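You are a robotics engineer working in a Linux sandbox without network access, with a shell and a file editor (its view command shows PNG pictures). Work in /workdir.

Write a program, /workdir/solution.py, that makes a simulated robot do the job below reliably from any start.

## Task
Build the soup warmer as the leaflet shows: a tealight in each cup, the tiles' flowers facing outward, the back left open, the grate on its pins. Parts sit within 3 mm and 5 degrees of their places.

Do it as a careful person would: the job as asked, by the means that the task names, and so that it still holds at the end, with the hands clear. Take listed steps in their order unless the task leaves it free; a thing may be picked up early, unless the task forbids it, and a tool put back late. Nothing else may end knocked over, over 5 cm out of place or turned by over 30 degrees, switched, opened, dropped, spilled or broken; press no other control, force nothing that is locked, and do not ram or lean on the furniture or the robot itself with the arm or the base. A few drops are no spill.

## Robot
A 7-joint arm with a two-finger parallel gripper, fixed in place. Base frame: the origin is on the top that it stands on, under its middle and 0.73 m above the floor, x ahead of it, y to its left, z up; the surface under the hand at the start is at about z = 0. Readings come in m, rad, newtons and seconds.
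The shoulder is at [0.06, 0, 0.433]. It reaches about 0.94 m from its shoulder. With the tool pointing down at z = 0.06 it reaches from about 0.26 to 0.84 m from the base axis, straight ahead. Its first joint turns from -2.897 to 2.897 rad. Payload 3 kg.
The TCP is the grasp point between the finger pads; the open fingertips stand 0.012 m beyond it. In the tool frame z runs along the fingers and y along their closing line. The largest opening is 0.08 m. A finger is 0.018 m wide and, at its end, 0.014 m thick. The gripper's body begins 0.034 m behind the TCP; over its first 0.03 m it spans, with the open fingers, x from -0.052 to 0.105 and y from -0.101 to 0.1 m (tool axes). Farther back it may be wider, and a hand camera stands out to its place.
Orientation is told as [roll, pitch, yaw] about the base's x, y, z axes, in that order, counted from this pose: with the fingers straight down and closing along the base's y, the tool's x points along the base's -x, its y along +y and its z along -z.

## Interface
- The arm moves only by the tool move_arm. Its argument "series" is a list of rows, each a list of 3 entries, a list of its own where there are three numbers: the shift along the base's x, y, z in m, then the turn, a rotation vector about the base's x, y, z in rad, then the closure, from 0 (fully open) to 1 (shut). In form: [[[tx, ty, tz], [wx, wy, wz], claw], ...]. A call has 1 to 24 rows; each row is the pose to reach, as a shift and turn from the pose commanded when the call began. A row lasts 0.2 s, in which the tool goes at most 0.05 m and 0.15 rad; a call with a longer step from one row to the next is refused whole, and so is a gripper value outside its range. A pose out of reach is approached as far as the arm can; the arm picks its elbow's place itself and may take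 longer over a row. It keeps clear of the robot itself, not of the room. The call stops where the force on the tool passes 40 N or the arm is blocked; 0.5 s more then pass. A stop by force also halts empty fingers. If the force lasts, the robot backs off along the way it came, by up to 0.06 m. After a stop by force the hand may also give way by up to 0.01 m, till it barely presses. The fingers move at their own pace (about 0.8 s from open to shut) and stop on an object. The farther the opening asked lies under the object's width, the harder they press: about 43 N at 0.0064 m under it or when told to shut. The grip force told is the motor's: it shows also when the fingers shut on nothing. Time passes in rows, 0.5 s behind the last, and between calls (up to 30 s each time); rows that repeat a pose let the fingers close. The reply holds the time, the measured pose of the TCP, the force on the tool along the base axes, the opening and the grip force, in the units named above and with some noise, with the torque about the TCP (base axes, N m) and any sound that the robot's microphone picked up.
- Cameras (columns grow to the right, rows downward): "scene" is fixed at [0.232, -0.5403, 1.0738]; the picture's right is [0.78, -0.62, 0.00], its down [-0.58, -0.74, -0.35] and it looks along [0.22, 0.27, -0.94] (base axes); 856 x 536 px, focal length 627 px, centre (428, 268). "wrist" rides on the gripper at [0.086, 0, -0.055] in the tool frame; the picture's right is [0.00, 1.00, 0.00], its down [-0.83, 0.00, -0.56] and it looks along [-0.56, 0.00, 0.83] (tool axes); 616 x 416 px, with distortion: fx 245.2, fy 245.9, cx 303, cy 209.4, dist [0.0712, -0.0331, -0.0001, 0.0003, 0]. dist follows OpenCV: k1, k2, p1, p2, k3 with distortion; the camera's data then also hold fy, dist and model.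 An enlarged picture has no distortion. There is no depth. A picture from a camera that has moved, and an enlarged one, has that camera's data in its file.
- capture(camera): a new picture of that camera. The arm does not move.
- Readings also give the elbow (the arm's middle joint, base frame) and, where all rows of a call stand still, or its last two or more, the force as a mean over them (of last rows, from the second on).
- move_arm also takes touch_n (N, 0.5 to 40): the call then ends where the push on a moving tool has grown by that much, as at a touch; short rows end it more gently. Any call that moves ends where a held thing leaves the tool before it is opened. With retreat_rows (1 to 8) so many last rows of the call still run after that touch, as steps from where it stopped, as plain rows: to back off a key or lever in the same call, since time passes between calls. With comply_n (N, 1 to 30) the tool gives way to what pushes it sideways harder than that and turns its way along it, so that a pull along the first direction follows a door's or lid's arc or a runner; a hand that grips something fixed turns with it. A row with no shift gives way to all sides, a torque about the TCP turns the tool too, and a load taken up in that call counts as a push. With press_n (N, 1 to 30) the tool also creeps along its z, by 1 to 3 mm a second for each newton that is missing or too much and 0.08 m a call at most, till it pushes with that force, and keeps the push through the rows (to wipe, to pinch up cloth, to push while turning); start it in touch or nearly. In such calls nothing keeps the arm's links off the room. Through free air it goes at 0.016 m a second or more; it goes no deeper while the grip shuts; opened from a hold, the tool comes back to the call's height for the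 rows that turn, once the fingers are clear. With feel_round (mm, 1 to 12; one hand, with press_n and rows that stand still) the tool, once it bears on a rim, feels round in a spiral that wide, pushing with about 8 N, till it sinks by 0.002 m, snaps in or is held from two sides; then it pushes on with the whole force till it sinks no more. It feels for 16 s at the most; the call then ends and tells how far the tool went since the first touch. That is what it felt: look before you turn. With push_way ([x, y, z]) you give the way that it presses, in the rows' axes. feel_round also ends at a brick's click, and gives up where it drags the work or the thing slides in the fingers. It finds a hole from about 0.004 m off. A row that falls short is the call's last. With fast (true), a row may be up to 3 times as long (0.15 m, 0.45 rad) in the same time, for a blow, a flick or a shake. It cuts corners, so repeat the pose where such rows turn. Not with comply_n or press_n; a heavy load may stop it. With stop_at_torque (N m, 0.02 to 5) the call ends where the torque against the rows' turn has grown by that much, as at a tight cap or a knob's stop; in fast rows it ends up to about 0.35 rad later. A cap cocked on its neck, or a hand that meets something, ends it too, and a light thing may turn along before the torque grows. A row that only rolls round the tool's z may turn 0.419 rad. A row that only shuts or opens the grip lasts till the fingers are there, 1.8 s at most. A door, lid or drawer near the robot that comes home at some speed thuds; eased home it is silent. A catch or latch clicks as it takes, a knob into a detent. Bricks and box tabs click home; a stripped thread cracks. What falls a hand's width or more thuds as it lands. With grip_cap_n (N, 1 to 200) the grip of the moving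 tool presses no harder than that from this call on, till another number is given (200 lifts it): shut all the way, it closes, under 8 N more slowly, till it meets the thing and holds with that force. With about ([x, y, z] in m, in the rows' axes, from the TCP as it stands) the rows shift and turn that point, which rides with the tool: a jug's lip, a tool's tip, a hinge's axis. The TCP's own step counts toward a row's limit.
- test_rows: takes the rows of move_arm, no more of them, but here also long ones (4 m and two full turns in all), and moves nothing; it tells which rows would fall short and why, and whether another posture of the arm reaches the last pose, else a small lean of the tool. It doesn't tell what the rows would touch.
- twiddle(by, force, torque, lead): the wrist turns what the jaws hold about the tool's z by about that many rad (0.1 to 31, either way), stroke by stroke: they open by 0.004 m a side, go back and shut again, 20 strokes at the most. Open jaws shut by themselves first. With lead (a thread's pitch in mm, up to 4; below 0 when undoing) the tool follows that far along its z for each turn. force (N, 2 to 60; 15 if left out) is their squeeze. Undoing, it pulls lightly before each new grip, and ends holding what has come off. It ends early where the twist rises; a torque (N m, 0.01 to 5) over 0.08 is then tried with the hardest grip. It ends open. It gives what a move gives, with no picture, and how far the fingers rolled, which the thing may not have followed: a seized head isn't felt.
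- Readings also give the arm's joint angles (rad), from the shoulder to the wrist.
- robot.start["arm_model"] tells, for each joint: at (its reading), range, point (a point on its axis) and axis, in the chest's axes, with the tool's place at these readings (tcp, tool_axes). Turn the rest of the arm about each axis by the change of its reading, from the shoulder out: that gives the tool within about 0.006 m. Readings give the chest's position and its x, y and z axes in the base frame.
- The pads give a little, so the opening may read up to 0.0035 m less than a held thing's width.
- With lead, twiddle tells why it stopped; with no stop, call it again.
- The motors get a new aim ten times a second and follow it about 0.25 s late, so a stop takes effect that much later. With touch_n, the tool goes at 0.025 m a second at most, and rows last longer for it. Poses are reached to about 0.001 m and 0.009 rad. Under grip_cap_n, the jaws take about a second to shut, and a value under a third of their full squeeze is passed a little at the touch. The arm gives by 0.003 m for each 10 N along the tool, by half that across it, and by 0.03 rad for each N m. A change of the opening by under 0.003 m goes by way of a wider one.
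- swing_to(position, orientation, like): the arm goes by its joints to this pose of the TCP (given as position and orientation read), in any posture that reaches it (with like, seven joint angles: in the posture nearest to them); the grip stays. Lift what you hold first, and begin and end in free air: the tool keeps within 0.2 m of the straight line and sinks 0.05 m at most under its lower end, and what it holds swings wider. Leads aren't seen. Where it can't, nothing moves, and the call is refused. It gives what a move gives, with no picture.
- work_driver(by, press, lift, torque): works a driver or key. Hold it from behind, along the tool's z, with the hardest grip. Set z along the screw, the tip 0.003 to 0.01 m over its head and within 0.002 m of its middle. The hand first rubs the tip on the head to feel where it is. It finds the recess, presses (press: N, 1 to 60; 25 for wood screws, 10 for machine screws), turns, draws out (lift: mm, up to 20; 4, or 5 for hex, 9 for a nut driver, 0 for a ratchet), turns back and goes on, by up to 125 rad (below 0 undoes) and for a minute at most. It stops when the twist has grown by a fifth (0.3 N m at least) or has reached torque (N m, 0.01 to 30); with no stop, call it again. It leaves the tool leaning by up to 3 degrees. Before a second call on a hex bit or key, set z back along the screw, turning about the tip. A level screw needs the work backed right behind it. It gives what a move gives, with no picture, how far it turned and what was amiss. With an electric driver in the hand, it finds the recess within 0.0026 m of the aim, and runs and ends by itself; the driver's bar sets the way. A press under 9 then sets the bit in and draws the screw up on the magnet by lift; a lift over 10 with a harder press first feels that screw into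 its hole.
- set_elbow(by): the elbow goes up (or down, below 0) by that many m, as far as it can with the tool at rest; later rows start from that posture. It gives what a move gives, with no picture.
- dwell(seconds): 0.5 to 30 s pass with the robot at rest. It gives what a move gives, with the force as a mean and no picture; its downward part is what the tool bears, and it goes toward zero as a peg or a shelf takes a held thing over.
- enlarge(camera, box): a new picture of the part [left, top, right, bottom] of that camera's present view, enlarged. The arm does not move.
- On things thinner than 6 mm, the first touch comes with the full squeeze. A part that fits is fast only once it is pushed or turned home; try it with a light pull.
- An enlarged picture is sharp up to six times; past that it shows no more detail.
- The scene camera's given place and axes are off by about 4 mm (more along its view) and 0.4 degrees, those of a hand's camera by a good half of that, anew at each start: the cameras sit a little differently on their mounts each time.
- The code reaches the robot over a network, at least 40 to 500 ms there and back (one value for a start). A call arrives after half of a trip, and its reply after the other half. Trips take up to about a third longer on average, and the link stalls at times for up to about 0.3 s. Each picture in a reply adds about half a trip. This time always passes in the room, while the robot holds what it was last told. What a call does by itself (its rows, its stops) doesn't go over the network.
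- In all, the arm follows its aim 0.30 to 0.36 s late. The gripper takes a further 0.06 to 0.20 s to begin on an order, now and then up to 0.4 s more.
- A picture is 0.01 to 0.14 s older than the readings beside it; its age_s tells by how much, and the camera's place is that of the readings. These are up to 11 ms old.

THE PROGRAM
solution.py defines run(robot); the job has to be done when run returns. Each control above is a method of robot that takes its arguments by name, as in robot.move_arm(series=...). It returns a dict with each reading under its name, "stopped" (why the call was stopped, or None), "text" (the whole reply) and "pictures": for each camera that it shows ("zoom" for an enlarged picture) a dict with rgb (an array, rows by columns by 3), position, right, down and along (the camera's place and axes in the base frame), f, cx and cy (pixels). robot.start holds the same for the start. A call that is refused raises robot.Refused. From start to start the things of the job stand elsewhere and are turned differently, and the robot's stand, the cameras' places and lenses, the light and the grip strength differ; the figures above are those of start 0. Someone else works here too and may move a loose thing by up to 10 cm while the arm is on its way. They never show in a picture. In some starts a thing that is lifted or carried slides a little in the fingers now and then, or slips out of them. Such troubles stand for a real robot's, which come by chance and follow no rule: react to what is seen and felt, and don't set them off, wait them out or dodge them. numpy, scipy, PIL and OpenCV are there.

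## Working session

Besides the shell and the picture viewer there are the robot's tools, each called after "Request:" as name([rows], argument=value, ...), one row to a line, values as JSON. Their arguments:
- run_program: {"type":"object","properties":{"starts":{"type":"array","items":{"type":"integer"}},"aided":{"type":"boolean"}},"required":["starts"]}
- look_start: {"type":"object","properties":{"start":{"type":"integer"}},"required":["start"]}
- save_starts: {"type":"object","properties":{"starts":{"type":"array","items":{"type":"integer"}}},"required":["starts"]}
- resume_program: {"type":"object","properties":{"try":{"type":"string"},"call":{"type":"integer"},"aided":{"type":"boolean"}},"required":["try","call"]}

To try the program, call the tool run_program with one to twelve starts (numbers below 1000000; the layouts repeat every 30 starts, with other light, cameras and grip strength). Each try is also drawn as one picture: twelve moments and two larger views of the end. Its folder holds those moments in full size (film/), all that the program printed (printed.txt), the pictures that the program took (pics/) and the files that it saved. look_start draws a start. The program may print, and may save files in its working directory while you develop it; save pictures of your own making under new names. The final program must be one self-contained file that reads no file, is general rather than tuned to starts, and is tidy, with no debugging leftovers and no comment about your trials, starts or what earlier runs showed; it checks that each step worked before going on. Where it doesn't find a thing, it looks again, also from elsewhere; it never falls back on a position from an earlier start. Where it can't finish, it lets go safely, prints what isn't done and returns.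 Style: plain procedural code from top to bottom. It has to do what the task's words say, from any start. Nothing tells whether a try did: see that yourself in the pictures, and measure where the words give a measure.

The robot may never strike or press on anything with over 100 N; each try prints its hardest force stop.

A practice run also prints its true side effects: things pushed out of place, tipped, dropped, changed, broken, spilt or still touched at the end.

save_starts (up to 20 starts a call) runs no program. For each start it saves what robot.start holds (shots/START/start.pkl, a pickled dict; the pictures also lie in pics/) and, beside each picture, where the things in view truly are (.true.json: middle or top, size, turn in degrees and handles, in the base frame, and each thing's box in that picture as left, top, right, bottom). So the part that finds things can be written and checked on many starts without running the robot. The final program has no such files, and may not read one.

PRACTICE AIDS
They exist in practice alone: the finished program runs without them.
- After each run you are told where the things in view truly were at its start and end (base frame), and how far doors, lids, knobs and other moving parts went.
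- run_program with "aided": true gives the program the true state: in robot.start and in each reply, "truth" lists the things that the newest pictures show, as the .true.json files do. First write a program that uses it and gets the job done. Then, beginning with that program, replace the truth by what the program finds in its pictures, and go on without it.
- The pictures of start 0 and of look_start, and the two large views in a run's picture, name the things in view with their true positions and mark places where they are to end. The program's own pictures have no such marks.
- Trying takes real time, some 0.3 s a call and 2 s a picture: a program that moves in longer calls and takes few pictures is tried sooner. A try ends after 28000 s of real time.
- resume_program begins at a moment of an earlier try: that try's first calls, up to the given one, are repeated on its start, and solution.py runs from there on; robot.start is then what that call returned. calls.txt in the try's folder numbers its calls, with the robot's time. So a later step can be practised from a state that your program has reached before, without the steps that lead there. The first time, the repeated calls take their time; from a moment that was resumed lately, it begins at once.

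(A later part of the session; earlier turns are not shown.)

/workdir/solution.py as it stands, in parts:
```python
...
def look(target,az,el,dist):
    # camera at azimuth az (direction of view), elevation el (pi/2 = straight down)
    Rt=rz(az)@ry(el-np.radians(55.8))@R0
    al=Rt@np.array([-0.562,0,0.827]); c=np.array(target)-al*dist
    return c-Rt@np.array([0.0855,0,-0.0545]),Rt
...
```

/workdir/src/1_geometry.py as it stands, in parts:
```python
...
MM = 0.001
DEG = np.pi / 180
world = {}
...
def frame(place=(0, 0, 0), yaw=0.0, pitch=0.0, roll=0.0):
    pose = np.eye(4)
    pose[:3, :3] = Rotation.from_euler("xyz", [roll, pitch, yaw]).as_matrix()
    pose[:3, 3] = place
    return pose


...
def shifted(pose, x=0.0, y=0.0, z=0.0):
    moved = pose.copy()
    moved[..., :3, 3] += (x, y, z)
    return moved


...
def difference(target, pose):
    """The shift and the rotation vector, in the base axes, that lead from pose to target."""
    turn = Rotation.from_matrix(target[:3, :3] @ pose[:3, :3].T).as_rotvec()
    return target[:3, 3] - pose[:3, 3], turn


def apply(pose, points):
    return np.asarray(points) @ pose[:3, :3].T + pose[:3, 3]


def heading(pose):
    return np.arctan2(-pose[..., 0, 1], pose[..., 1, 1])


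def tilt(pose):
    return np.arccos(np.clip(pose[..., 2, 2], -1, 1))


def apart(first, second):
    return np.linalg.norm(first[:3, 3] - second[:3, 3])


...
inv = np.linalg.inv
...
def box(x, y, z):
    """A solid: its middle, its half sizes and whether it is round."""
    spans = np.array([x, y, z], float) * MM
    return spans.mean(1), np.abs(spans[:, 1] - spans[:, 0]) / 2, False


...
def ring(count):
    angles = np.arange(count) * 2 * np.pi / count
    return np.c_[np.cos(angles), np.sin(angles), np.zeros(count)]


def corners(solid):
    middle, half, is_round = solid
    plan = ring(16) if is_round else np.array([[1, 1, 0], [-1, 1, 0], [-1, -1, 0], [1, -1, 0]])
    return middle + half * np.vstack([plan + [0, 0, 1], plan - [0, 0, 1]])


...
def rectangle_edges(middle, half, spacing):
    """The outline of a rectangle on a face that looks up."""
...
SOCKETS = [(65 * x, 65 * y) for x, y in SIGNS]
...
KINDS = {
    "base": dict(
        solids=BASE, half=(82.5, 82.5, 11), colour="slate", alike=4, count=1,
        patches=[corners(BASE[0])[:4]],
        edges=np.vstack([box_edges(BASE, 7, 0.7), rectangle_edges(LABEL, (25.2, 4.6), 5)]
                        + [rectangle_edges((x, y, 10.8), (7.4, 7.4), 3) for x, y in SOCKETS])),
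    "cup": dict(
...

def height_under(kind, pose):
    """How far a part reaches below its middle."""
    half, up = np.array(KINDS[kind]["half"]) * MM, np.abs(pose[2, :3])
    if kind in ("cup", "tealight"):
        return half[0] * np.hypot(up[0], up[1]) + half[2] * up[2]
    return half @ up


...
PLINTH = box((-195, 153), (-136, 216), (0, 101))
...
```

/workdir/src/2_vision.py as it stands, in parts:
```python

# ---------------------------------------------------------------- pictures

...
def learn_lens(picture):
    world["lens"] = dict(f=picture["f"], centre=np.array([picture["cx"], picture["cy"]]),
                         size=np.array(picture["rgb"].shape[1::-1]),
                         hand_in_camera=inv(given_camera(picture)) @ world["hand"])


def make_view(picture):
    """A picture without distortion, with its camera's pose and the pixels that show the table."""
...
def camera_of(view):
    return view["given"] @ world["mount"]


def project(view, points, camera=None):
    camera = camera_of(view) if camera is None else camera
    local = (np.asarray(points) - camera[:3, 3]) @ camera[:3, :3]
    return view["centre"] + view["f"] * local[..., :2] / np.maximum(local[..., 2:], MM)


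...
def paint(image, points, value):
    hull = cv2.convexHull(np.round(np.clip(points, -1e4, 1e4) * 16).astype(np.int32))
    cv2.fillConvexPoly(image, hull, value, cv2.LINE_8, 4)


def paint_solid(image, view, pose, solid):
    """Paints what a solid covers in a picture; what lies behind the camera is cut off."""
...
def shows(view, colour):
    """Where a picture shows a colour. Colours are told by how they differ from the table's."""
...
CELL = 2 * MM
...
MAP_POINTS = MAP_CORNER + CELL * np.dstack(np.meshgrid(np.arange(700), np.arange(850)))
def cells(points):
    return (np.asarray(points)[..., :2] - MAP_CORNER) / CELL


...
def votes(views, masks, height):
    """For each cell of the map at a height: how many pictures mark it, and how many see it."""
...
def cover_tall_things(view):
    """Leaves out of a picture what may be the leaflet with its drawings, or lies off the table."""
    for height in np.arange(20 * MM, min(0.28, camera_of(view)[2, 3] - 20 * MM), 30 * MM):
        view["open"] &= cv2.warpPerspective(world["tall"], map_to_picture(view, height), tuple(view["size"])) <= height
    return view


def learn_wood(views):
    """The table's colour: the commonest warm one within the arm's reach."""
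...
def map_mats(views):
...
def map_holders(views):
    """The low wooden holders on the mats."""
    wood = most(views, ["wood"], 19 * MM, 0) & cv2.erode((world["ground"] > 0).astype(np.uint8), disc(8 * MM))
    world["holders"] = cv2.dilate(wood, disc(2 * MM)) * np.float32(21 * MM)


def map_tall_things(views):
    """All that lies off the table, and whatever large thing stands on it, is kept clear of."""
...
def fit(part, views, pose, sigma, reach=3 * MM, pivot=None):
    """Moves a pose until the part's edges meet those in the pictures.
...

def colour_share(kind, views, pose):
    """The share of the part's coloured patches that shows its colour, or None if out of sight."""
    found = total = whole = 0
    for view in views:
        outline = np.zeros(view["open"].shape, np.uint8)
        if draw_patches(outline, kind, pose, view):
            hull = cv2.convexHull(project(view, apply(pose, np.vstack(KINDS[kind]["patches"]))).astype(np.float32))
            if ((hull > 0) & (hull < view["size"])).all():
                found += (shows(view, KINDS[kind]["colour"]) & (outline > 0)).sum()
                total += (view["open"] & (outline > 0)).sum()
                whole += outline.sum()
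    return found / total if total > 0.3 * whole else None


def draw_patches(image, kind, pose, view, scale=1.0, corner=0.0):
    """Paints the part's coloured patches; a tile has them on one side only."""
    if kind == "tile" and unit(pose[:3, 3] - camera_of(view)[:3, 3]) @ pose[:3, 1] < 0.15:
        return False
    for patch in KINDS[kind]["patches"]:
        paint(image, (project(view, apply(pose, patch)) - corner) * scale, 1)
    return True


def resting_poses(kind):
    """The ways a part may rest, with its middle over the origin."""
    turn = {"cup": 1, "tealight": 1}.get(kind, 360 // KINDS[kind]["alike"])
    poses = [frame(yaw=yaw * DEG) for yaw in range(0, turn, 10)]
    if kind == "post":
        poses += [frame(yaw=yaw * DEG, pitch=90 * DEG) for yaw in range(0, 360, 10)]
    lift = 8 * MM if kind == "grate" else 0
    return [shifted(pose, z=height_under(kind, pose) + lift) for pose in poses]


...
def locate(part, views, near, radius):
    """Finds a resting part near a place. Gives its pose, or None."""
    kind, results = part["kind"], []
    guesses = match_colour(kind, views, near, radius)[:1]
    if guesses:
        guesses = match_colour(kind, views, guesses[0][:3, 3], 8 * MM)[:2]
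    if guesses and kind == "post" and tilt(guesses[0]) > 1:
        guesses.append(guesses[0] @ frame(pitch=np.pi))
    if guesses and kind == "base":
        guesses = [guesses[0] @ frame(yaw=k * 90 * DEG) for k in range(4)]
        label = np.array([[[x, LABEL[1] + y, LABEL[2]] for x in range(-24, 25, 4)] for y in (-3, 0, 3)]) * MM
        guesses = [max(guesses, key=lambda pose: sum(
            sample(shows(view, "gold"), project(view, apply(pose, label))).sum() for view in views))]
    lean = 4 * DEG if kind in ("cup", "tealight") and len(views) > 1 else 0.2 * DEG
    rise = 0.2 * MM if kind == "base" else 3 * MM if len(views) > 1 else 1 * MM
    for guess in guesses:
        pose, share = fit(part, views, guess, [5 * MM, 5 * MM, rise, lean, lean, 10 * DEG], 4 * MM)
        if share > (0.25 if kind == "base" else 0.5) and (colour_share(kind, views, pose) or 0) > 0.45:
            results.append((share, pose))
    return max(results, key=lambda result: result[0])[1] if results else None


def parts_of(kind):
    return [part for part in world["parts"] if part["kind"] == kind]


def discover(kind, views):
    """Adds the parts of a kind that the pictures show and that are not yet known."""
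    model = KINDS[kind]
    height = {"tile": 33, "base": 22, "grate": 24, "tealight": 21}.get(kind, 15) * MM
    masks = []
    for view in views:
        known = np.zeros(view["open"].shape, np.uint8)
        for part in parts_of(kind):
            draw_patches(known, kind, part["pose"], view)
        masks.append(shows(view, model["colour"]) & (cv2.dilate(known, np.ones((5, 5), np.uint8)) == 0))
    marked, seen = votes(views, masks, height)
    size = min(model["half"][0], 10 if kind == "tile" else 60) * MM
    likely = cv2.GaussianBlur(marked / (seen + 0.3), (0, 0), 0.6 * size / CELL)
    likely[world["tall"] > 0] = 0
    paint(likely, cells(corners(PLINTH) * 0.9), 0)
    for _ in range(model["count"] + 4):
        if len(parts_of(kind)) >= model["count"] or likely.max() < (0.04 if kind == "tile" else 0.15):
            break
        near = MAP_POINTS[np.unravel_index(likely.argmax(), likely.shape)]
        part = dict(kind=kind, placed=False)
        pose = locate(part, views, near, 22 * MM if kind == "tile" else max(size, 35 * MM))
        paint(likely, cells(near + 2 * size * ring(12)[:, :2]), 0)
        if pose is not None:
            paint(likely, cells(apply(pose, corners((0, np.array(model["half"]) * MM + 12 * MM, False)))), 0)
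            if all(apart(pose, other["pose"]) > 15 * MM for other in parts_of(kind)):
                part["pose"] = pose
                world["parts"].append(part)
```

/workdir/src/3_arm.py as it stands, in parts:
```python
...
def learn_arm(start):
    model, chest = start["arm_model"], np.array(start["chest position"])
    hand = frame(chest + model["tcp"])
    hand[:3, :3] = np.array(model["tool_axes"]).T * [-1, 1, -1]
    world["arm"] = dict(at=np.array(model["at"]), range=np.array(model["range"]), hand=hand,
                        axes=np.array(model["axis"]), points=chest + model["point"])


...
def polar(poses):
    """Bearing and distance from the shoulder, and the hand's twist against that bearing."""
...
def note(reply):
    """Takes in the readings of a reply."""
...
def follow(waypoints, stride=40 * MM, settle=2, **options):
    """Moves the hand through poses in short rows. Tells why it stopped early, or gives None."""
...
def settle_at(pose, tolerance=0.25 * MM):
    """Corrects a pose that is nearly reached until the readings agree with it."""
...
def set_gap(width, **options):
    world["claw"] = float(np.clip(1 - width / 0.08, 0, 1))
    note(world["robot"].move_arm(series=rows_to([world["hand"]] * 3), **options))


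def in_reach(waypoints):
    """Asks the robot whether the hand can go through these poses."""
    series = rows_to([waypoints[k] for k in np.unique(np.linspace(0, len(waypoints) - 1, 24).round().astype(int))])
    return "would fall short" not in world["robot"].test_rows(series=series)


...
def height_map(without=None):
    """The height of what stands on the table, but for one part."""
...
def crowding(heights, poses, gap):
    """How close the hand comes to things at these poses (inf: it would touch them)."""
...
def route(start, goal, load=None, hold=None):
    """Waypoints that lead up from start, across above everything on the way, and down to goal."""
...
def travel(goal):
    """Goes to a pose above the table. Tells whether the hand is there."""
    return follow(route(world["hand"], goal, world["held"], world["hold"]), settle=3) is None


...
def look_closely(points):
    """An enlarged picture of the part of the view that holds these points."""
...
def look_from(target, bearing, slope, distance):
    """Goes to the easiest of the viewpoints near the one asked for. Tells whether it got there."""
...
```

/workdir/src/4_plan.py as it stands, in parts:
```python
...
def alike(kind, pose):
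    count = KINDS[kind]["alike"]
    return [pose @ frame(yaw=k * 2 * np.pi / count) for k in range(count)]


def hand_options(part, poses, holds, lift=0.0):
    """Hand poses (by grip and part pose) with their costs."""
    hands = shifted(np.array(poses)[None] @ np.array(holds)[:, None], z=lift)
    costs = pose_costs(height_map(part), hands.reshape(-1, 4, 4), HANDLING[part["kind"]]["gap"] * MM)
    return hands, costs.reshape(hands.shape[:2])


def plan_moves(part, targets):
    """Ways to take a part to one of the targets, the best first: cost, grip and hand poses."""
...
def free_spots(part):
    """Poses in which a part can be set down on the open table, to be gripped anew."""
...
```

View /workdir/v/a.png

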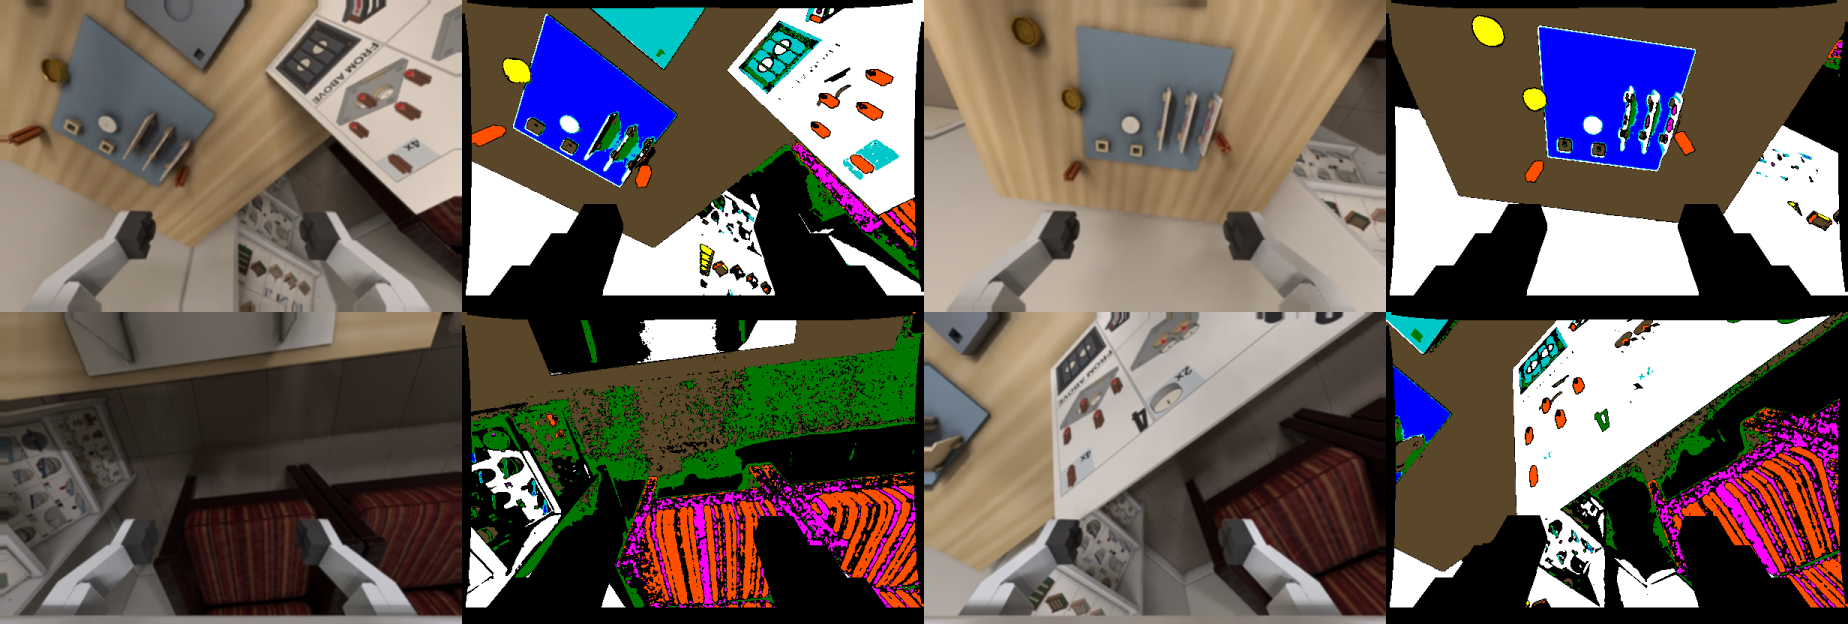

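```bash
cd /workdir && python3 - <<'EOF'
s=open('src/2_vision.py').read()
old=s[s.index("def colour_share"):s.index("def draw_patches")]
new='''def colour_share(part, views, pose, colours=None):
    """The share of a part's place in the pictures that shows its colour, or nan if out of sight."""
    kind, found, total, whole = part["kind"], 0, 0, 0
    for view in views:
        eye, place = camera_of(view)[:3, 3], np.zeros(view["open"].shape, np.uint8)
        pixels = project(view, apply(pose, np.vstack(KINDS[kind]["patches"])))
        if ((pixels > 0) & (pixels < view["size"])).all(1).mean() < 0.5 or not draw_patches(place, kind, pose, view):
            continue
        whole += place.sum()
        for other in world["parts"]:
            nearer = np.linalg.norm(other["pose"][:3, 3] - eye) < np.linalg.norm(pose[:3, 3] - eye)
            if nearer and other is not part and other["kind"] in ("post", "tile") and apart(other["pose"], pose) > 15 * MM:
                paint(place, project(view, apply(other["pose"], extent(other["kind"]))), 0)
        place = view["open"] & (place > 0)
        found += np.any([shows(view, colour) for colour in colours or [KINDS[kind]["colour"]]], axis=0)[place].sum()
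        total += place.sum()
    return found / total if total > 0.3 * whole else np.nan


'''
s=s.replace(old,new)
s=s.replace('(colour_share(kind, views, pose) or 0) > 0.45','colour_share(part, views, pose) > 0.45')
old=s[s.index("def discover"):]
new='''def unexplained(kind, views):
    """A map of how likely a part of this kind, other than the known ones, lies in each cell."""
    masks = []
    for view in views:
        known = np.zeros(view["open"].shape, np.uint8)
        for part in world["parts"]:
            if part["kind"] == kind == "tile":
                draw_patches(known, kind, part["pose"], view)
            elif part["kind"] == kind or kind != "tile" and part["kind"] in ("tile", "grate") != kind:
                for solid in KINDS[part["kind"]]["solids"]:
                    paint_solid(known, view, part["pose"], solid)
            elif part["kind"] == "base" and kind == "cup":
                paint_solid(known, view, part["pose"], box((-42, 42), (-84, -70), (-11, 11)))
        masks.append(shows(view, KINDS[kind]["colour"]) & (cv2.dilate(known, np.ones((5, 5), np.uint8)) == 0))
    marked, seen = votes(views, masks, {"tile": 33, "base": 22, "grate": 24, "tealight": 21}.get(kind, 15) * MM)
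    marked[world["tall"] > 0] = 0
    paint(marked := marked.copy(), cells(corners(PLINTH) * [1, 1.25, 1] * 0.9), 0)
    blur = {"base": 36, "grate": 36, "cup": 12, "tealight": 10}.get(kind, 6) * MM
    return cv2.GaussianBlur(marked / (seen + 0.3), (0, 0), blur / CELL) * (3 if kind == "tile" else 1)


def discover(kind, views):
    """Adds the parts of a kind that the pictures show anew. Gives the places that stay in doubt."""
    size, doubts = max(KINDS[kind]["half"][0], 18) * MM, []
    likely, tried = unexplained(kind, views), np.zeros(MAP_POINTS.shape[:2], np.uint8)
    for _ in range(KINDS[kind]["count"] + 3):
        likely[tried > 0] = 0
        if likely.max() < (0.15 if len(parts_of(kind)) < KINDS[kind]["count"] else 0.4):
            break
        near = MAP_POINTS[np.unravel_index(likely.argmax(), likely.shape)]
        paint(tried, cells(near + (22 * MM if kind == "tile" else 1.6 * size) * ring(12)[:, :2]), 1)
        part = dict(kind=kind, slot=None)
        pose = locate(part, views, near, max(size if kind != "tile" else 0, 36 * MM))
        if pose is None:
            doubts.append(near)
        elif all(apart(pose, other["pose"]) > 15 * MM for other in parts_of(kind)):
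            loose = [other for other in parts_of(kind) if other["slot"] is None and other is not world["held"]
                     and not colour_share(other, views, other["pose"]) > 0.45 and apart(pose, other["pose"]) < 0.13]
            if len(parts_of(kind)) >= KINDS[kind]["count"] and loose:
                forget(min(loose, key=lambda other: apart(pose, other["pose"])))
            if len(parts_of(kind)) < KINDS[kind]["count"]:
                world["parts"].append(dict(part, pose=pose))
                likely = unexplained(kind, views)
    return doubts


def forget(part):
    world["parts"] = [other for other in world["parts"] if other is not part]
'''
s=s.replace(old,new)
open('src/2_vision.py','w').write(s)
s=open('src/1_geometry.py').read()
s=s.replace('''def height_under''','''def extent(kind):
    return corners((0, np.array(KINDS[kind]["half"]) * MM, kind in ("cup", "tealight")))


def height_under''')
s=s.replace('''rectangle_edges((x, y, 10.8), (7.4, 7.4), 3) for x, y in SOCKETS])),''','''rectangle_edges((x, y, 10.8), (7.4, 7.4), 3) for x, y in SOCKETS])),''')
open('src/1_geometry.py','w').write(s)
EOF
cat > src/5_job.py <<'EOF'


# ---------------------------------------------------------------- finding things

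SURVEY = [(1.5, 0.3, 0.45), (0.75, 0.3, 0.45), (0, 0.3, 0.45), (-0.8, 0.3, 0.4),
          (-0.6, 0.54, 0.2), (0, 0.54, 0.2), (0.6, 0.54, 0.2)]
LOOSE = ("grate", "post", "cup", "tile", "tealight")


def base():
    return parts_of("base")[0]


def survey(round_number):
    """Pictures of the whole table from high up; each round takes them from other places."""
    shift, twist = [(0, 0), (0.3, 1.2), (-0.3, -1.0)][round_number % 3]
    views = []
    for bearing, radius, pitch in SURVEY:
        place = world["arm"]["points"][0] + radius * frame(yaw=bearing + shift)[:3, 0]
        travel(frame((*place[:2], 0.42), bearing + shift + twist, 0.3 if twist else pitch))
        views.append(make_view(world["robot"].capture(camera="wrist")["pictures"]["wrist"]))
    return views


def move_base(pose):
    for part in world["parts"]:
        if part["slot"] is not None:
            part["pose"] = pose @ inv(base()["pose"]) @ part["pose"]
    base()["pose"] = pose


def calibrate():
    """Measures the base from several sides, and with it how the camera sits on the hand."""
    views, middle = [], base()["pose"][:3, 3] + [0, 0, 11 * MM]
    for turn, slope, distance in ((0, 55, 0.26), (-80, 65, 0.2), (90, 75, 0.22), (170, 55, 0.24)):
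        if look_from(middle, polar(base()["pose"])[0] + turn * DEG, slope * DEG, distance):
            views.append(look_closely(apply(base()["pose"], extent("base"))))
    if len(views) < 2:
        return False
    pose = base()["pose"]
    for reach in (6 * MM, 2 * MM):
        pose, share = fit(base(), views, pose, [0.01, 0.01, 0.02 * MM, 2e-4, 2e-4, 0.1] + [3 * MM] * 3 + [0.01] * 3, reach)
    move_base(pose)
    return share > 0.75


def find_missing(kind, views):
    """Looks for the missing parts of a kind in these pictures, then closely where they hint at one."""
    doubts = discover(kind, views)
    if kind == "tile":
        doubts = [part["pose"][:2, 3] for part in parts_of(kind) if part["slot"] is None][:1] + doubts
    for near in doubts[:3]:
        if len(parts_of(kind)) >= KINDS[kind]["count"]:
            break
        target = np.array([*near, 25 * MM])
        bearing = polar(frame(target))[0]
        for tile in parts_of("tile") if kind == "tile" else ():
            bearing = heading(tile["pose"]) + 90 * DEG if tile["slot"] is None else bearing
        discover(kind, [look() for turn in (-25, 25) if look_from(target, bearing + turn * DEG, 58 * DEG, 0.24)] or views)


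def get_bearings():
    """Maps the table, calibrates the camera and finds the parts. Tells whether the base was found."""
    for round_number in range(3):
        views = survey(round_number)
        learn_wood(views)
        map_mats(views)
        world.update(parts=[], tall=np.zeros_like(world["tall"]))
        discover("base", views)
        map_tall_things(views)
        if parts_of("base") and calibrate():
            map_mats(views)
            map_holders(views)
            map_tall_things(views)
            views = [cover_tall_things(view) for view in views]
            for kind in LOOSE:
                discover(kind, views)
            for kind in LOOSE:
                find_missing(kind, views)
            return True
        world["mount"] = np.eye(4)
    return False


def take_stock(view):
    """Brings the loose parts up to date with a picture."""
    for part in list(world["parts"]):
        if part["kind"] != "base" and part["slot"] is None and part is not world["held"]:
            if colour_share(part, [view], part["pose"], ["wood", "blue"]) > 0.5:
                forget(part)
    for kind in LOOSE:
        discover(kind, [view])


def known(part):
    return any(other is part for other in world["parts"])


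def measure(part, views):
    """Refines the pose of a resting part. Tells whether it is still there."""
    lean = 4 * DEG if part["kind"] in ("cup", "tealight") and len(views) > 1 else 0.3 * DEG
    rise = 2 * MM if len(views) > 1 else 0.3 * MM
    pose, share = fit(part, views, part["pose"], [4 * MM, 4 * MM, rise, lean, lean, 6 * DEG], 4 * MM)
    if share < 0.55:
        pose = locate(part, views, part["pose"][:2, 3], 25 * MM)
    if pose is not None:
        part["pose"] = pose
    return pose is not None


# ---------------------------------------------------------------- picking and placing

def open_slots(kind):
    return [k for k in range(len(SLOTS[kind])) if all(part["slot"] != k for part in parts_of(kind))]


def seat(kind, slot):
    return base()["pose"] @ SLOTS[kind][slot]


def first_in_reach(plans):
    for plan in sorted(plans, key=lambda plan: plan["cost"])[:12]:
        part, pick = plan["part"], plan["part"]["pose"] @ plan["grip"]
        above = shifted(plan["place"], z=(HANDLING[part["kind"]]["depth"] + 40) * MM)
        way = route(world["hand"], pick)
        onward = route(pick, above, part, inv(plan["grip"]))
        if in_reach(way[::3] + way[-2:] + onward[:1] + onward[1::3] + [above, plan["place"]]):
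            return plan
    return None


def choose(kind):
    """The next part of a kind to take, and how; one that can't go straight in is set down first."""
    loose = [part for part in parts_of(kind) if part["slot"] is None]
    targets = [seat(kind, slot) for slot in open_slots(kind)]
    plans = [dict(plan, cost=plan["cost"] - 8 * (tilt(part["pose"]) > 1) + 3 * part.get("failures", 0))
             for part in loose for plan in plan_moves(part, targets)]
    plan = first_in_reach(plans)
    for part in loose:
        if plan is None:
            spots = free_spots(part)
            plan = first_in_reach([dict(plan, spots=spots) for plan in plan_moves(part, spots)])
    return plan


def holding():
    return world["held"] and abs(world["gap"] / MM - HANDLING[world["held"]["kind"]]["width"] + 1.2) < 3


def lower(distance, stride, force):
    """Lowers the hand until it touches something. Tells whether it did."""
    return follow([shifted(world["hand"], z=-distance)], stride, touch_n=force) is not None


def pick_up(plan):
    """Looks at a part from above and again from close by, grips it and lifts it."""
    part, kind = plan["part"], plan["part"]["kind"]
    set_gap(HANDLING[kind]["gap"] * MM)
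    planned, views = part["pose"], []
    top = planned[2, 3] + height_under(kind, planned)
    for clearance in (75 * MM, 22 * MM):
        hover = part["pose"] @ plan["grip"]
        hover[2, 3] = top + clearance
        if not (follow([hover], settle=3) is None if views else travel(hover)):
            return False
        if not views:
            take_stock(look())
        views.append(look_closely(apply(part["pose"], extent(kind) + 6 * MM * np.sign(extent(kind)))))
        if not known(part):
            return False
        if not measure(part, views):
            forget(part)
            take_stock(look())
            return False
        if apart(part["pose"], planned) > 8 * MM or np.linalg.norm(difference(part["pose"], planned)[1]) > 10 * DEG:
            return False
    pick = part["pose"] @ plan["grip"]
    if not np.isfinite(crowding(height_map(part), pick[None], HANDLING[kind]["gap"] * MM)[0]):
        return False
    settle_at(shifted(pick, z=world["hand"][2, 3] - pick[2, 3]), 0.5 * MM)
    if follow([pick], 4 * MM, touch_n=6) and apart(world["hand"], pick) > 2 * MM:
        follow([shifted(world["hand"], z=40 * MM)])
        part["failures"] = part.get("failures", 0) + 1
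        return False
    settle_at(pick, 0.4 * MM)
    hold = inv(plan["grip"])
    hold[[0, 2], 3] = (inv(world["hand"]) @ part["pose"])[[0, 2], 3]
    set_gap(0)
    world.update(held=part, hold=hold)
    if not holding():
        part["failures"] = part.get("failures", 0) + 1
        let_go()
        return False
    follow([shifted(world["hand"], z=16 * MM)], 8 * MM, settle=0)
    return True


def let_go():
    """Opens the fingers and lifts them clear."""
    part, world["held"] = world["held"], None
    set_gap(HANDLING[part["kind"]]["gap"] * MM)
    follow([shifted(world["hand"], z=30 * MM), shifted(world["hand"], z=70 * MM)], 20 * MM, settle=3)


def measure_hold(view):
    """Measures how the part sits in the fingers, where it may have slid."""
    part = world["held"]
    sigma = [3 * MM, 0.3 * MM, 3 * MM, 0.5 * DEG, 6 * DEG, 0.5 * DEG]
    pose, share = fit(part, [view], view["hand"] @ world["hold"], sigma, 3 * MM, view["hand"])
    if share > 0.5:
        world["hold"], part["pose"] = inv(view["hand"]) @ pose, pose
    return share > 0.5


def check_base(view):
    """Keeps track of the base. Tells whether it is in sight."""
    pose, share = fit(base(), [view], base()["pose"], [3 * MM, 3 * MM, 0.02 * MM, 2e-4, 2e-4, 0.03], 3 * MM)
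    if share > 0.6 and apart(pose, base()["pose"]) < 0.7 * MM:
        return True
    pose = locate(base(), [view], base()["pose"][:2, 3], 0.12)
    if pose is not None:
        move_base(pose)
    return pose is not None


def best_place(targets):
    """For the part as it is held: the target to take, and the part's pose there."""
    part = world["held"]
    ends = [pose for target in targets for pose in alike(part["kind"], target)]
    hands, costs = hand_options(part, ends, [inv(world["hold"])], (HANDLING[part["kind"]]["drop"] + 1) * MM)
    moves = [difference(hand, world["hand"]) for hand in hands[0]]
    costs = costs[0] + [30 * np.linalg.norm(shift[:2]) + 4 * np.linalg.norm(turn) for shift, turn in moves]
    best = costs.argmin()
    return (best // KINDS[part["kind"]]["alike"], ends[best]) if np.isfinite(costs[best]) else (None, None)


def put_in(plan):
    """Carries the held part to its seat, lines it up by sight and lowers it by touch."""
    part, kind = plan["part"], plan["part"]["kind"]
    depth, drop, slots = HANDLING[kind]["depth"] * MM, HANDLING[kind]["drop"] * MM, open_slots(kind)
    travel(shifted(plan["place"], z=depth + 40 * MM))
    for attempt in range(10):
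        if not holding():
            return False
        check_base(look())
        measure_hold(look_closely(apply(part["pose"], 1.3 * extent(kind))))
        index, target = best_place([seat(kind, slot) for slot in slots])
        if target is None:
            return False
        place = target @ inv(world["hold"])
        ready = shifted(place, z=depth + (11 if kind == "tile" else 3) * MM)
        shift, turn = difference(ready, world["hand"])
        if np.linalg.norm(shift[:2]) > 6 * MM or np.linalg.norm(turn) > 5 * DEG:
            travel(shifted(place, z=depth + 40 * MM))
            continue
        if np.linalg.norm(shift) > 1 * MM or np.linalg.norm(turn) > 1 * DEG:
            follow([shifted(ready, z=-shift[2])], settle=0)
            follow([ready], 15 * MM)
            settle_at(ready)
            continue
        settle_at(ready)
        lower(world["hand"][2, 3] - place[2, 3] + 1.5 * MM, 1 * MM, 4)
        if holding() and world["hand"][2, 3] - place[2, 3] < drop + 1.5 * MM:
            let_go()
            part.update(slot=slots[index], pose=target)
            measure(part, [look_closely(apply(target, 1.3 * extent(kind)))])
            return True
        follow([ready], 10 * MM)
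    return False


def set_down(spots):
    """Sets the held part down on the open table."""
    part = world["held"]
    _, target = best_place(spots)
    place = (spots[0] if target is None else target) @ inv(world["hold"])
    travel(shifted(place, z=20 * MM))
    lower(24 * MM, 2 * MM, 4)
    let_go()


def run(robot):
    empty = np.zeros(MAP_POINTS.shape[:2], np.float32)
    world.update(robot=robot, parts=[], held=None, hold=None, claw=0.0, mount=np.eye(4),
                 ground=empty, holders=empty, tall=empty + 0.3)
    note(robot.start)
    learn_arm(robot.start)
    learn_lens(robot.start["pictures"]["wrist"])
    if not get_bearings():
        print("Nothing is done: the base was not found.")
        return
    searches = 0
    for _ in range(30):
        kind = next((kind for kind in SLOTS if open_slots(kind)), None)
        if kind is None or searches > 2:
            break
        plan = choose(kind)
        if plan is None:
            views = [cover_tall_things(view) for view in survey(searches)]
            searches += 1
            find_missing(kind, views)
        elif pick_up(plan) and ("spots" in plan or not put_in(plan)):
            if holding():
                set_down(plan.get("spots") or free_spots(plan["part"]))
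            else:
                forget(world["held"])
                let_go()
                take_stock(look())
    follow([shifted(world["hand"], z=0.1)])
    for kind in SLOTS:
        if open_slots(kind):
            print(f"Not done: {len(open_slots(kind))} of {len(SLOTS[kind])} {kind}s are not in place.")
EOF
cat > dev/dbg.py <<'EOF'


# ================================================================ debug wrappers (dev builds only)
import pickle, time, traceback
np.set_printoptions(precision=2, suppress=True, linewidth=220)
DBG = dict(log=[], truth=[], n=0, depth=0, fits=[], t=0, tr={}, pics={})
def log(*a):
    DBG["log"].append("%3d %s%s" % (DBG["n"], " " * DBG["depth"], " ".join(str(x) for x in a)))
def fmt(p): return "(%.1f %.1f %.1f y%.1f t%.1f)" % (*(p[:3, 3] * 1000), heading(p) / DEG, tilt(p) / DEG)
def fmt6(a, b):
    d = inv(b) @ a
    return "[%.2f %.2f %.2f | %.1f %.1f %.1f]" % (*(d[:3, 3] * 1000), *(Rotation.from_matrix(d[:3, :3]).as_rotvec() / DEG))
def vs_truth(kind, pose):
    ts = [t for t in DBG["truth"] if kind in t["name"]]
    if not ts: return ""
    t = min(ts, key=lambda t: np.linalg.norm(t["centre"] - pose[:3, 3]))
    per = 360 if kind == "base" else 360 / KINDS[kind]["alike"]
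    return "E(%.1f %.1f %.1f y%.0f t%d)" % (*((pose[:3, 3] - t["centre"]) * 1000), 0 if per == 15 else (heading(pose) / DEG - t["yaw"] + per / 2) % per - per / 2, t["tilt"])
class Spy:
    def __init__(self, robot): self.r = robot; self.start = robot.start; self.Refused = robot.Refused
    def __getattr__(self, name):
        f = getattr(self.r, name)
        def call(**k):
            DBG["n"] += 1
            r = f(**k)
            if r.get("truth"):
                DBG["truth"] = r["truth"]
            if name in ("capture", "enlarge"):
                DBG["pic"] = DBG["n"]; DBG["tr"][DBG["n"]] = r.get("truth")
            if name == "test_rows" and "would fall short" in r: log("TEST", str(r["would fall short"])[:160])
            if name == "move_arm":
                opts = {a: b for a, b in k.items() if a != "series"}
                if r["stopped"] or "sound" in r["text"] or "short" in r["text"] or np.linalg.norm(r["force"]) > 4:
                    extra = [l for l in r["text"].split("\n") if l.split(":")[0] not in ("t", "position", "orientation", "force", "torque", "finger_gap", "grip_force", "joint angles", "elbow", "chest position", "chest axes", "joints allow a turn about the tool's z of")]
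                    log("MOVE", opts, "z%.1f" % (r["position"][2] * 1000), "F", r["force"], "T", r["torque"], "gap", r["finger_gap"], " / ".join(extra)[:230])
                DBG["q"] = r["joint angles"]; DBG["t"] = r["t"]
            return r
        return call
def wrap(name, before=None, after=None):
    f = globals()[name]
    def g(*a, **k):
        s = before(*a, **k) if before else None
        DBG["depth"] += 1
        try: r = f(*a, **k)
        finally: DBG["depth"] -= 1
        if after: after(r, s, *a, **k)
        return r
    globals()[name] = g
def _view(r, s, picture):
    r["n"] = DBG["pic"]; r["held"] = world["held"] and (world["held"]["kind"], world["held"]["pose"])
    DBG["pics"][DBG["pic"]] = dict({k: v for k, v in picture.items() if k != "rgb"}, gap=world["gap"], held=r["held"])
wrap("make_view", after=_view)
def _fit(r, s, part, views, pose, sigma, reach=3 * MM, pivot=None):
    DBG["fits"].append(dict(kind=part["kind"], views=[v["n"] for v in views], pose=pose, sigma=sigma, reach=reach, pivot=pivot, out=r, mount=s, n=DBG["n"],
                            others=[(p["kind"], p["pose"]) for p in world["parts"] if p is not part]))
    if len(views) < 7:
        log("fit#%d" % (len(DBG["fits"]) - 1), part["kind"], "%.2f" % r[1], fmt6(*((r[0], pose) if pivot is None else (inv(pivot) @ r[0] @ inv(pose) @ pivot, np.eye(4)))), vs_truth(part["kind"], r[0]), "hold" if pivot is not None else "")
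wrap("fit", lambda *a, **k: world["mount"], _fit)
def _bear(r, s):
    log("mount", fmt6(world["mount"], np.eye(4)))
    DBG["truth"] = list({tuple(t["centre"]): t for n in sorted(DBG["tr"]) for t in DBG["tr"][n] or []}.values())
    log("parts", len(world["parts"]), " ".join(p["kind"][:2] + vs_truth(p["kind"], p["pose"]) for p in world["parts"]))
    DBG["world0"] = pickle.loads(pickle.dumps({k: v for k, v in world.items() if k != "robot"}))
wrap("get_bearings", after=_bear)
wrap("choose", after=lambda r, s, kind: log("CHOOSE", kind, r and "cost %.1f part %s hand %s -> %s %s" % (r["cost"], fmt(r["part"]["pose"]), fmt(r["part"]["pose"] @ r["grip"]), fmt(r["place"]), "SPOT" * ("spots" in r)), "t%d" % DBG["t"], np.array(DBG["q"])))
for _name in ("pick_up", "put_in"):
    wrap(_name, after=lambda r, s, plan, _name=_name: log(_name.upper(), r, "gap %.1f" % (world["gap"] * 1000)))
wrap("forget", lambda part: log("FORGET", part["kind"], fmt(part["pose"])))
wrap("set_down", lambda *a: log("SET_DOWN"))
wrap("survey", lambda *a: log("SURVEY", *a))
wrap("move_base", lambda pose: log("MOVE_BASE", fmt6(pose, base()["pose"])))
wrap("settle_at", lambda *a, **k: DBG["n"], lambda r, s, pose, *a: DBG["n"] - s > 2 and log("settle", DBG["n"] - s, fmt6(world["hand"], pose)))
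wrap("lower", lambda *a, **k: world["hand"], lambda r, s, distance, *a, **k: log("lower", r, "left %.1f" % ((distance - s[2, 3] + world["hand"][2, 3]) * 1000), "drift", (world["hand"][:2, 3] - s[:2, 3]) * 1000))
_run = run
def run(robot):
    t0 = time.process_time()
    try:
        _run(Spy(robot))
    except Exception:
        log(traceback.format_exc()); print(traceback.format_exc()[-500:])
    log("END cpu %.0f t %.0f" % (time.process_time() - t0, DBG["t"]))
    open("log.txt", "w").write("\n".join(DBG["log"]) + "\n")
    pickle.dump({k: DBG.get(k) for k in ("fits", "pics", "tr", "world0")}, open("dbg.pkl", "wb"))
EOF
cat > dev/build.sh <<'EOF'
#!/bin/bash
# dev/build.sh [final]
cd /workdir
cat src/*.py > solution.py
[ "$1" = final ] || cat dev/dbg.py $2 >> solution.py
python3 -m py_compile solution.py && wc -l solution.py; rm -rf __pycache__
EOF
chmod +x dev/build.sh; dev/build.sh; python3 -m pyflakes solution.py 2>&1 | head; python3 dev/tsurvey.py 0 9 12 13 14 21
```

```text
1392 solution.py
python3.13: No module named pyflakes
0 13 4.2 18.1s [-1.6  2.8 -7.2] 0.95  ba1,-1,0/0 gr1,0,-1/0 po0,-2,-1/-44L po1,-3,-3/2 po0,-1,0/1 po1,-1,0/0 cu1,-5,-4 cu2,-2,-1 ti0,-3,2/3 ti3,1,0/4 ti2,-3,1/0 te2,-3,-2 te1,-2,-2
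9 13 3.8 16.4s [-0.9  0.9  1.9] 0.96  ba0,1,0/0 gr0,0,-1/0 po0,1,-1/1 po0,1,-1/0 po0,0,-1/-1 po0,0,-2/0 cu2,1,0 cu1,1,1 ti0,1,0/0 ti0,1,1/0 ti0,1,1/0 te0,1,0 te0,2,0
12 12 2.8 20.4s [-1.1 -0.3 -6.7] 0.96  ba1,0,0/0 gr1,1,-1/0 po0,0,-1/2 po1,0,-2/-2 po0,0,-1/1 po1,0,-2/1 cu1,1,0 cu1,1,0 ti2,0,-1/0 ti2,1,-1/0 te1,0,-2 te1,0,-2
13 13 2.2 15.5s [ 0.7 -0.9 -0.1] 0.96  ba0,0,0/0 gr0,0,-1/0 po0,1,-1/0 po0,0,-1/-1 po1,1,-1/2 po-1,0,-1/1 cu1,1,-2 cu0,1,0 ti1,2,-2/0 ti1,2,-1/0 ti-939,-115,-10/93 te0,0,-1 te-1,0,-1
14 12 3.4 15.1s [ 0.4  0.2 -5.2] 0.94  ba0,0,0/0 gr0,0,-2/0 po1,0,-2/1 po2,0,-1/1 po0,0,-2/-2 po1,0,-2/2 cu2,0,-1 cu1,-2,-1 ti0,0,1/0 ti0,0,-1/0 te0,0,-1 te1,0,-1
21 12 3.0 15.7s [-0.6  2.5 -3.4] 0.93  ba1,0,0/0 gr2,0,-3/0 po2,0,-2/0 po2,0,-1/-2 po2,-1,-1/-1 po1,0,-2/1 cu3,-1,0 cu4,0,0 ti2,-1,1/0 ti2,0,4/0 te2,0,0 te2,0,-1
```

Request:
run_program(starts=[9], aided=true)

```text
start 9: the program ran to its end; ended at 2146 s after 1252 calls; force stops 12, the hardest at 66 N; side effects: none; picture: runs/009_start9/film.png
truly, at the start (base frame, m): warmer base middle [0.445, -0.021, 0.011], turned -45.0 degrees; candle cup middle [0.35, -0.263, 0.009], turned 66.0 degrees; tealight middle [0.576, -0.159, 0.016], turned -45.0 degrees; candle cup middle [0.524, -0.329, 0.009], turned -114.0 degrees; tealight middle [0.593, -0.247, 0.016], turned 82.0 degrees; grooved post middle [0.434, -0.223, 0.037], turned -17.0 degrees; grooved post middle [0.81, -0.043, 0.037], turned 99.0 degrees; grooved post middle [0.245, -0.075, 0.037], turned 124.0 degrees; grooved post middle [0.27, 0.068, 0.045], turned -124.0 degrees; flowered tile middle [0.676, -0.179, 0.033], turned -45.0 degrees; flowered tile middle [0.709, -0.147, 0.033], turned -45.0 degrees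; flowered tile middle [0.741, -0.114, 0.033], turned -45.0 degrees; pot grate middle [0.3, 0.209, 0.021], turned -45.0 degrees; leaflet middle [0.489, 0.317, 0.133], turned -45.0 degrees; parts board middle [0.262, 0.184, 0.011], turned -45.0 degrees
truly, at the end (base frame, m): warmer base middle [0.446, -0.021, 0.011], turned -45.0 degrees; candle cup middle [0.465, -0.041, 0.026], turned 88.0 degrees; tealight middle [0.466, -0.041, 0.035], turned -30.0 degrees; candle cup middle [0.426, -0.001, 0.026], turned -70.0 degrees; tealight middle [0.426, -0.001, 0.035], turned 113.0 degrees; grooved post middle [0.446, 0.071, 0.048], turned 45.0 degrees; grooved post middle [0.538, -0.021, 0.048], turned 135.0 degrees; grooved post middle [0.354, -0.02, 0.048], turned 135.0 degrees; grooved post middle [0.446, -0.113, 0.048], turned -136.0 degrees; flowered tile middle [0.4, 0.025, 0.047], turned -135.0 degrees; flowered tile middle [0.492, -0.067, 0.047], turned 45.0 degrees; flowered tile middle [0.4, -0.066, 0.047], turned -45.0 degrees; pot grate middle [0.446, -0.021, 0.081], turned -45.0 degrees; parts board middle [0.262, 0.184, 0.011], turned -45.0 degrees; parts board middle [0.651, -0.205, 0.011], turned -45.0 degrees; leaflet middle [0.489, 0.317, 0.133], turned -45.0 degrees
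```

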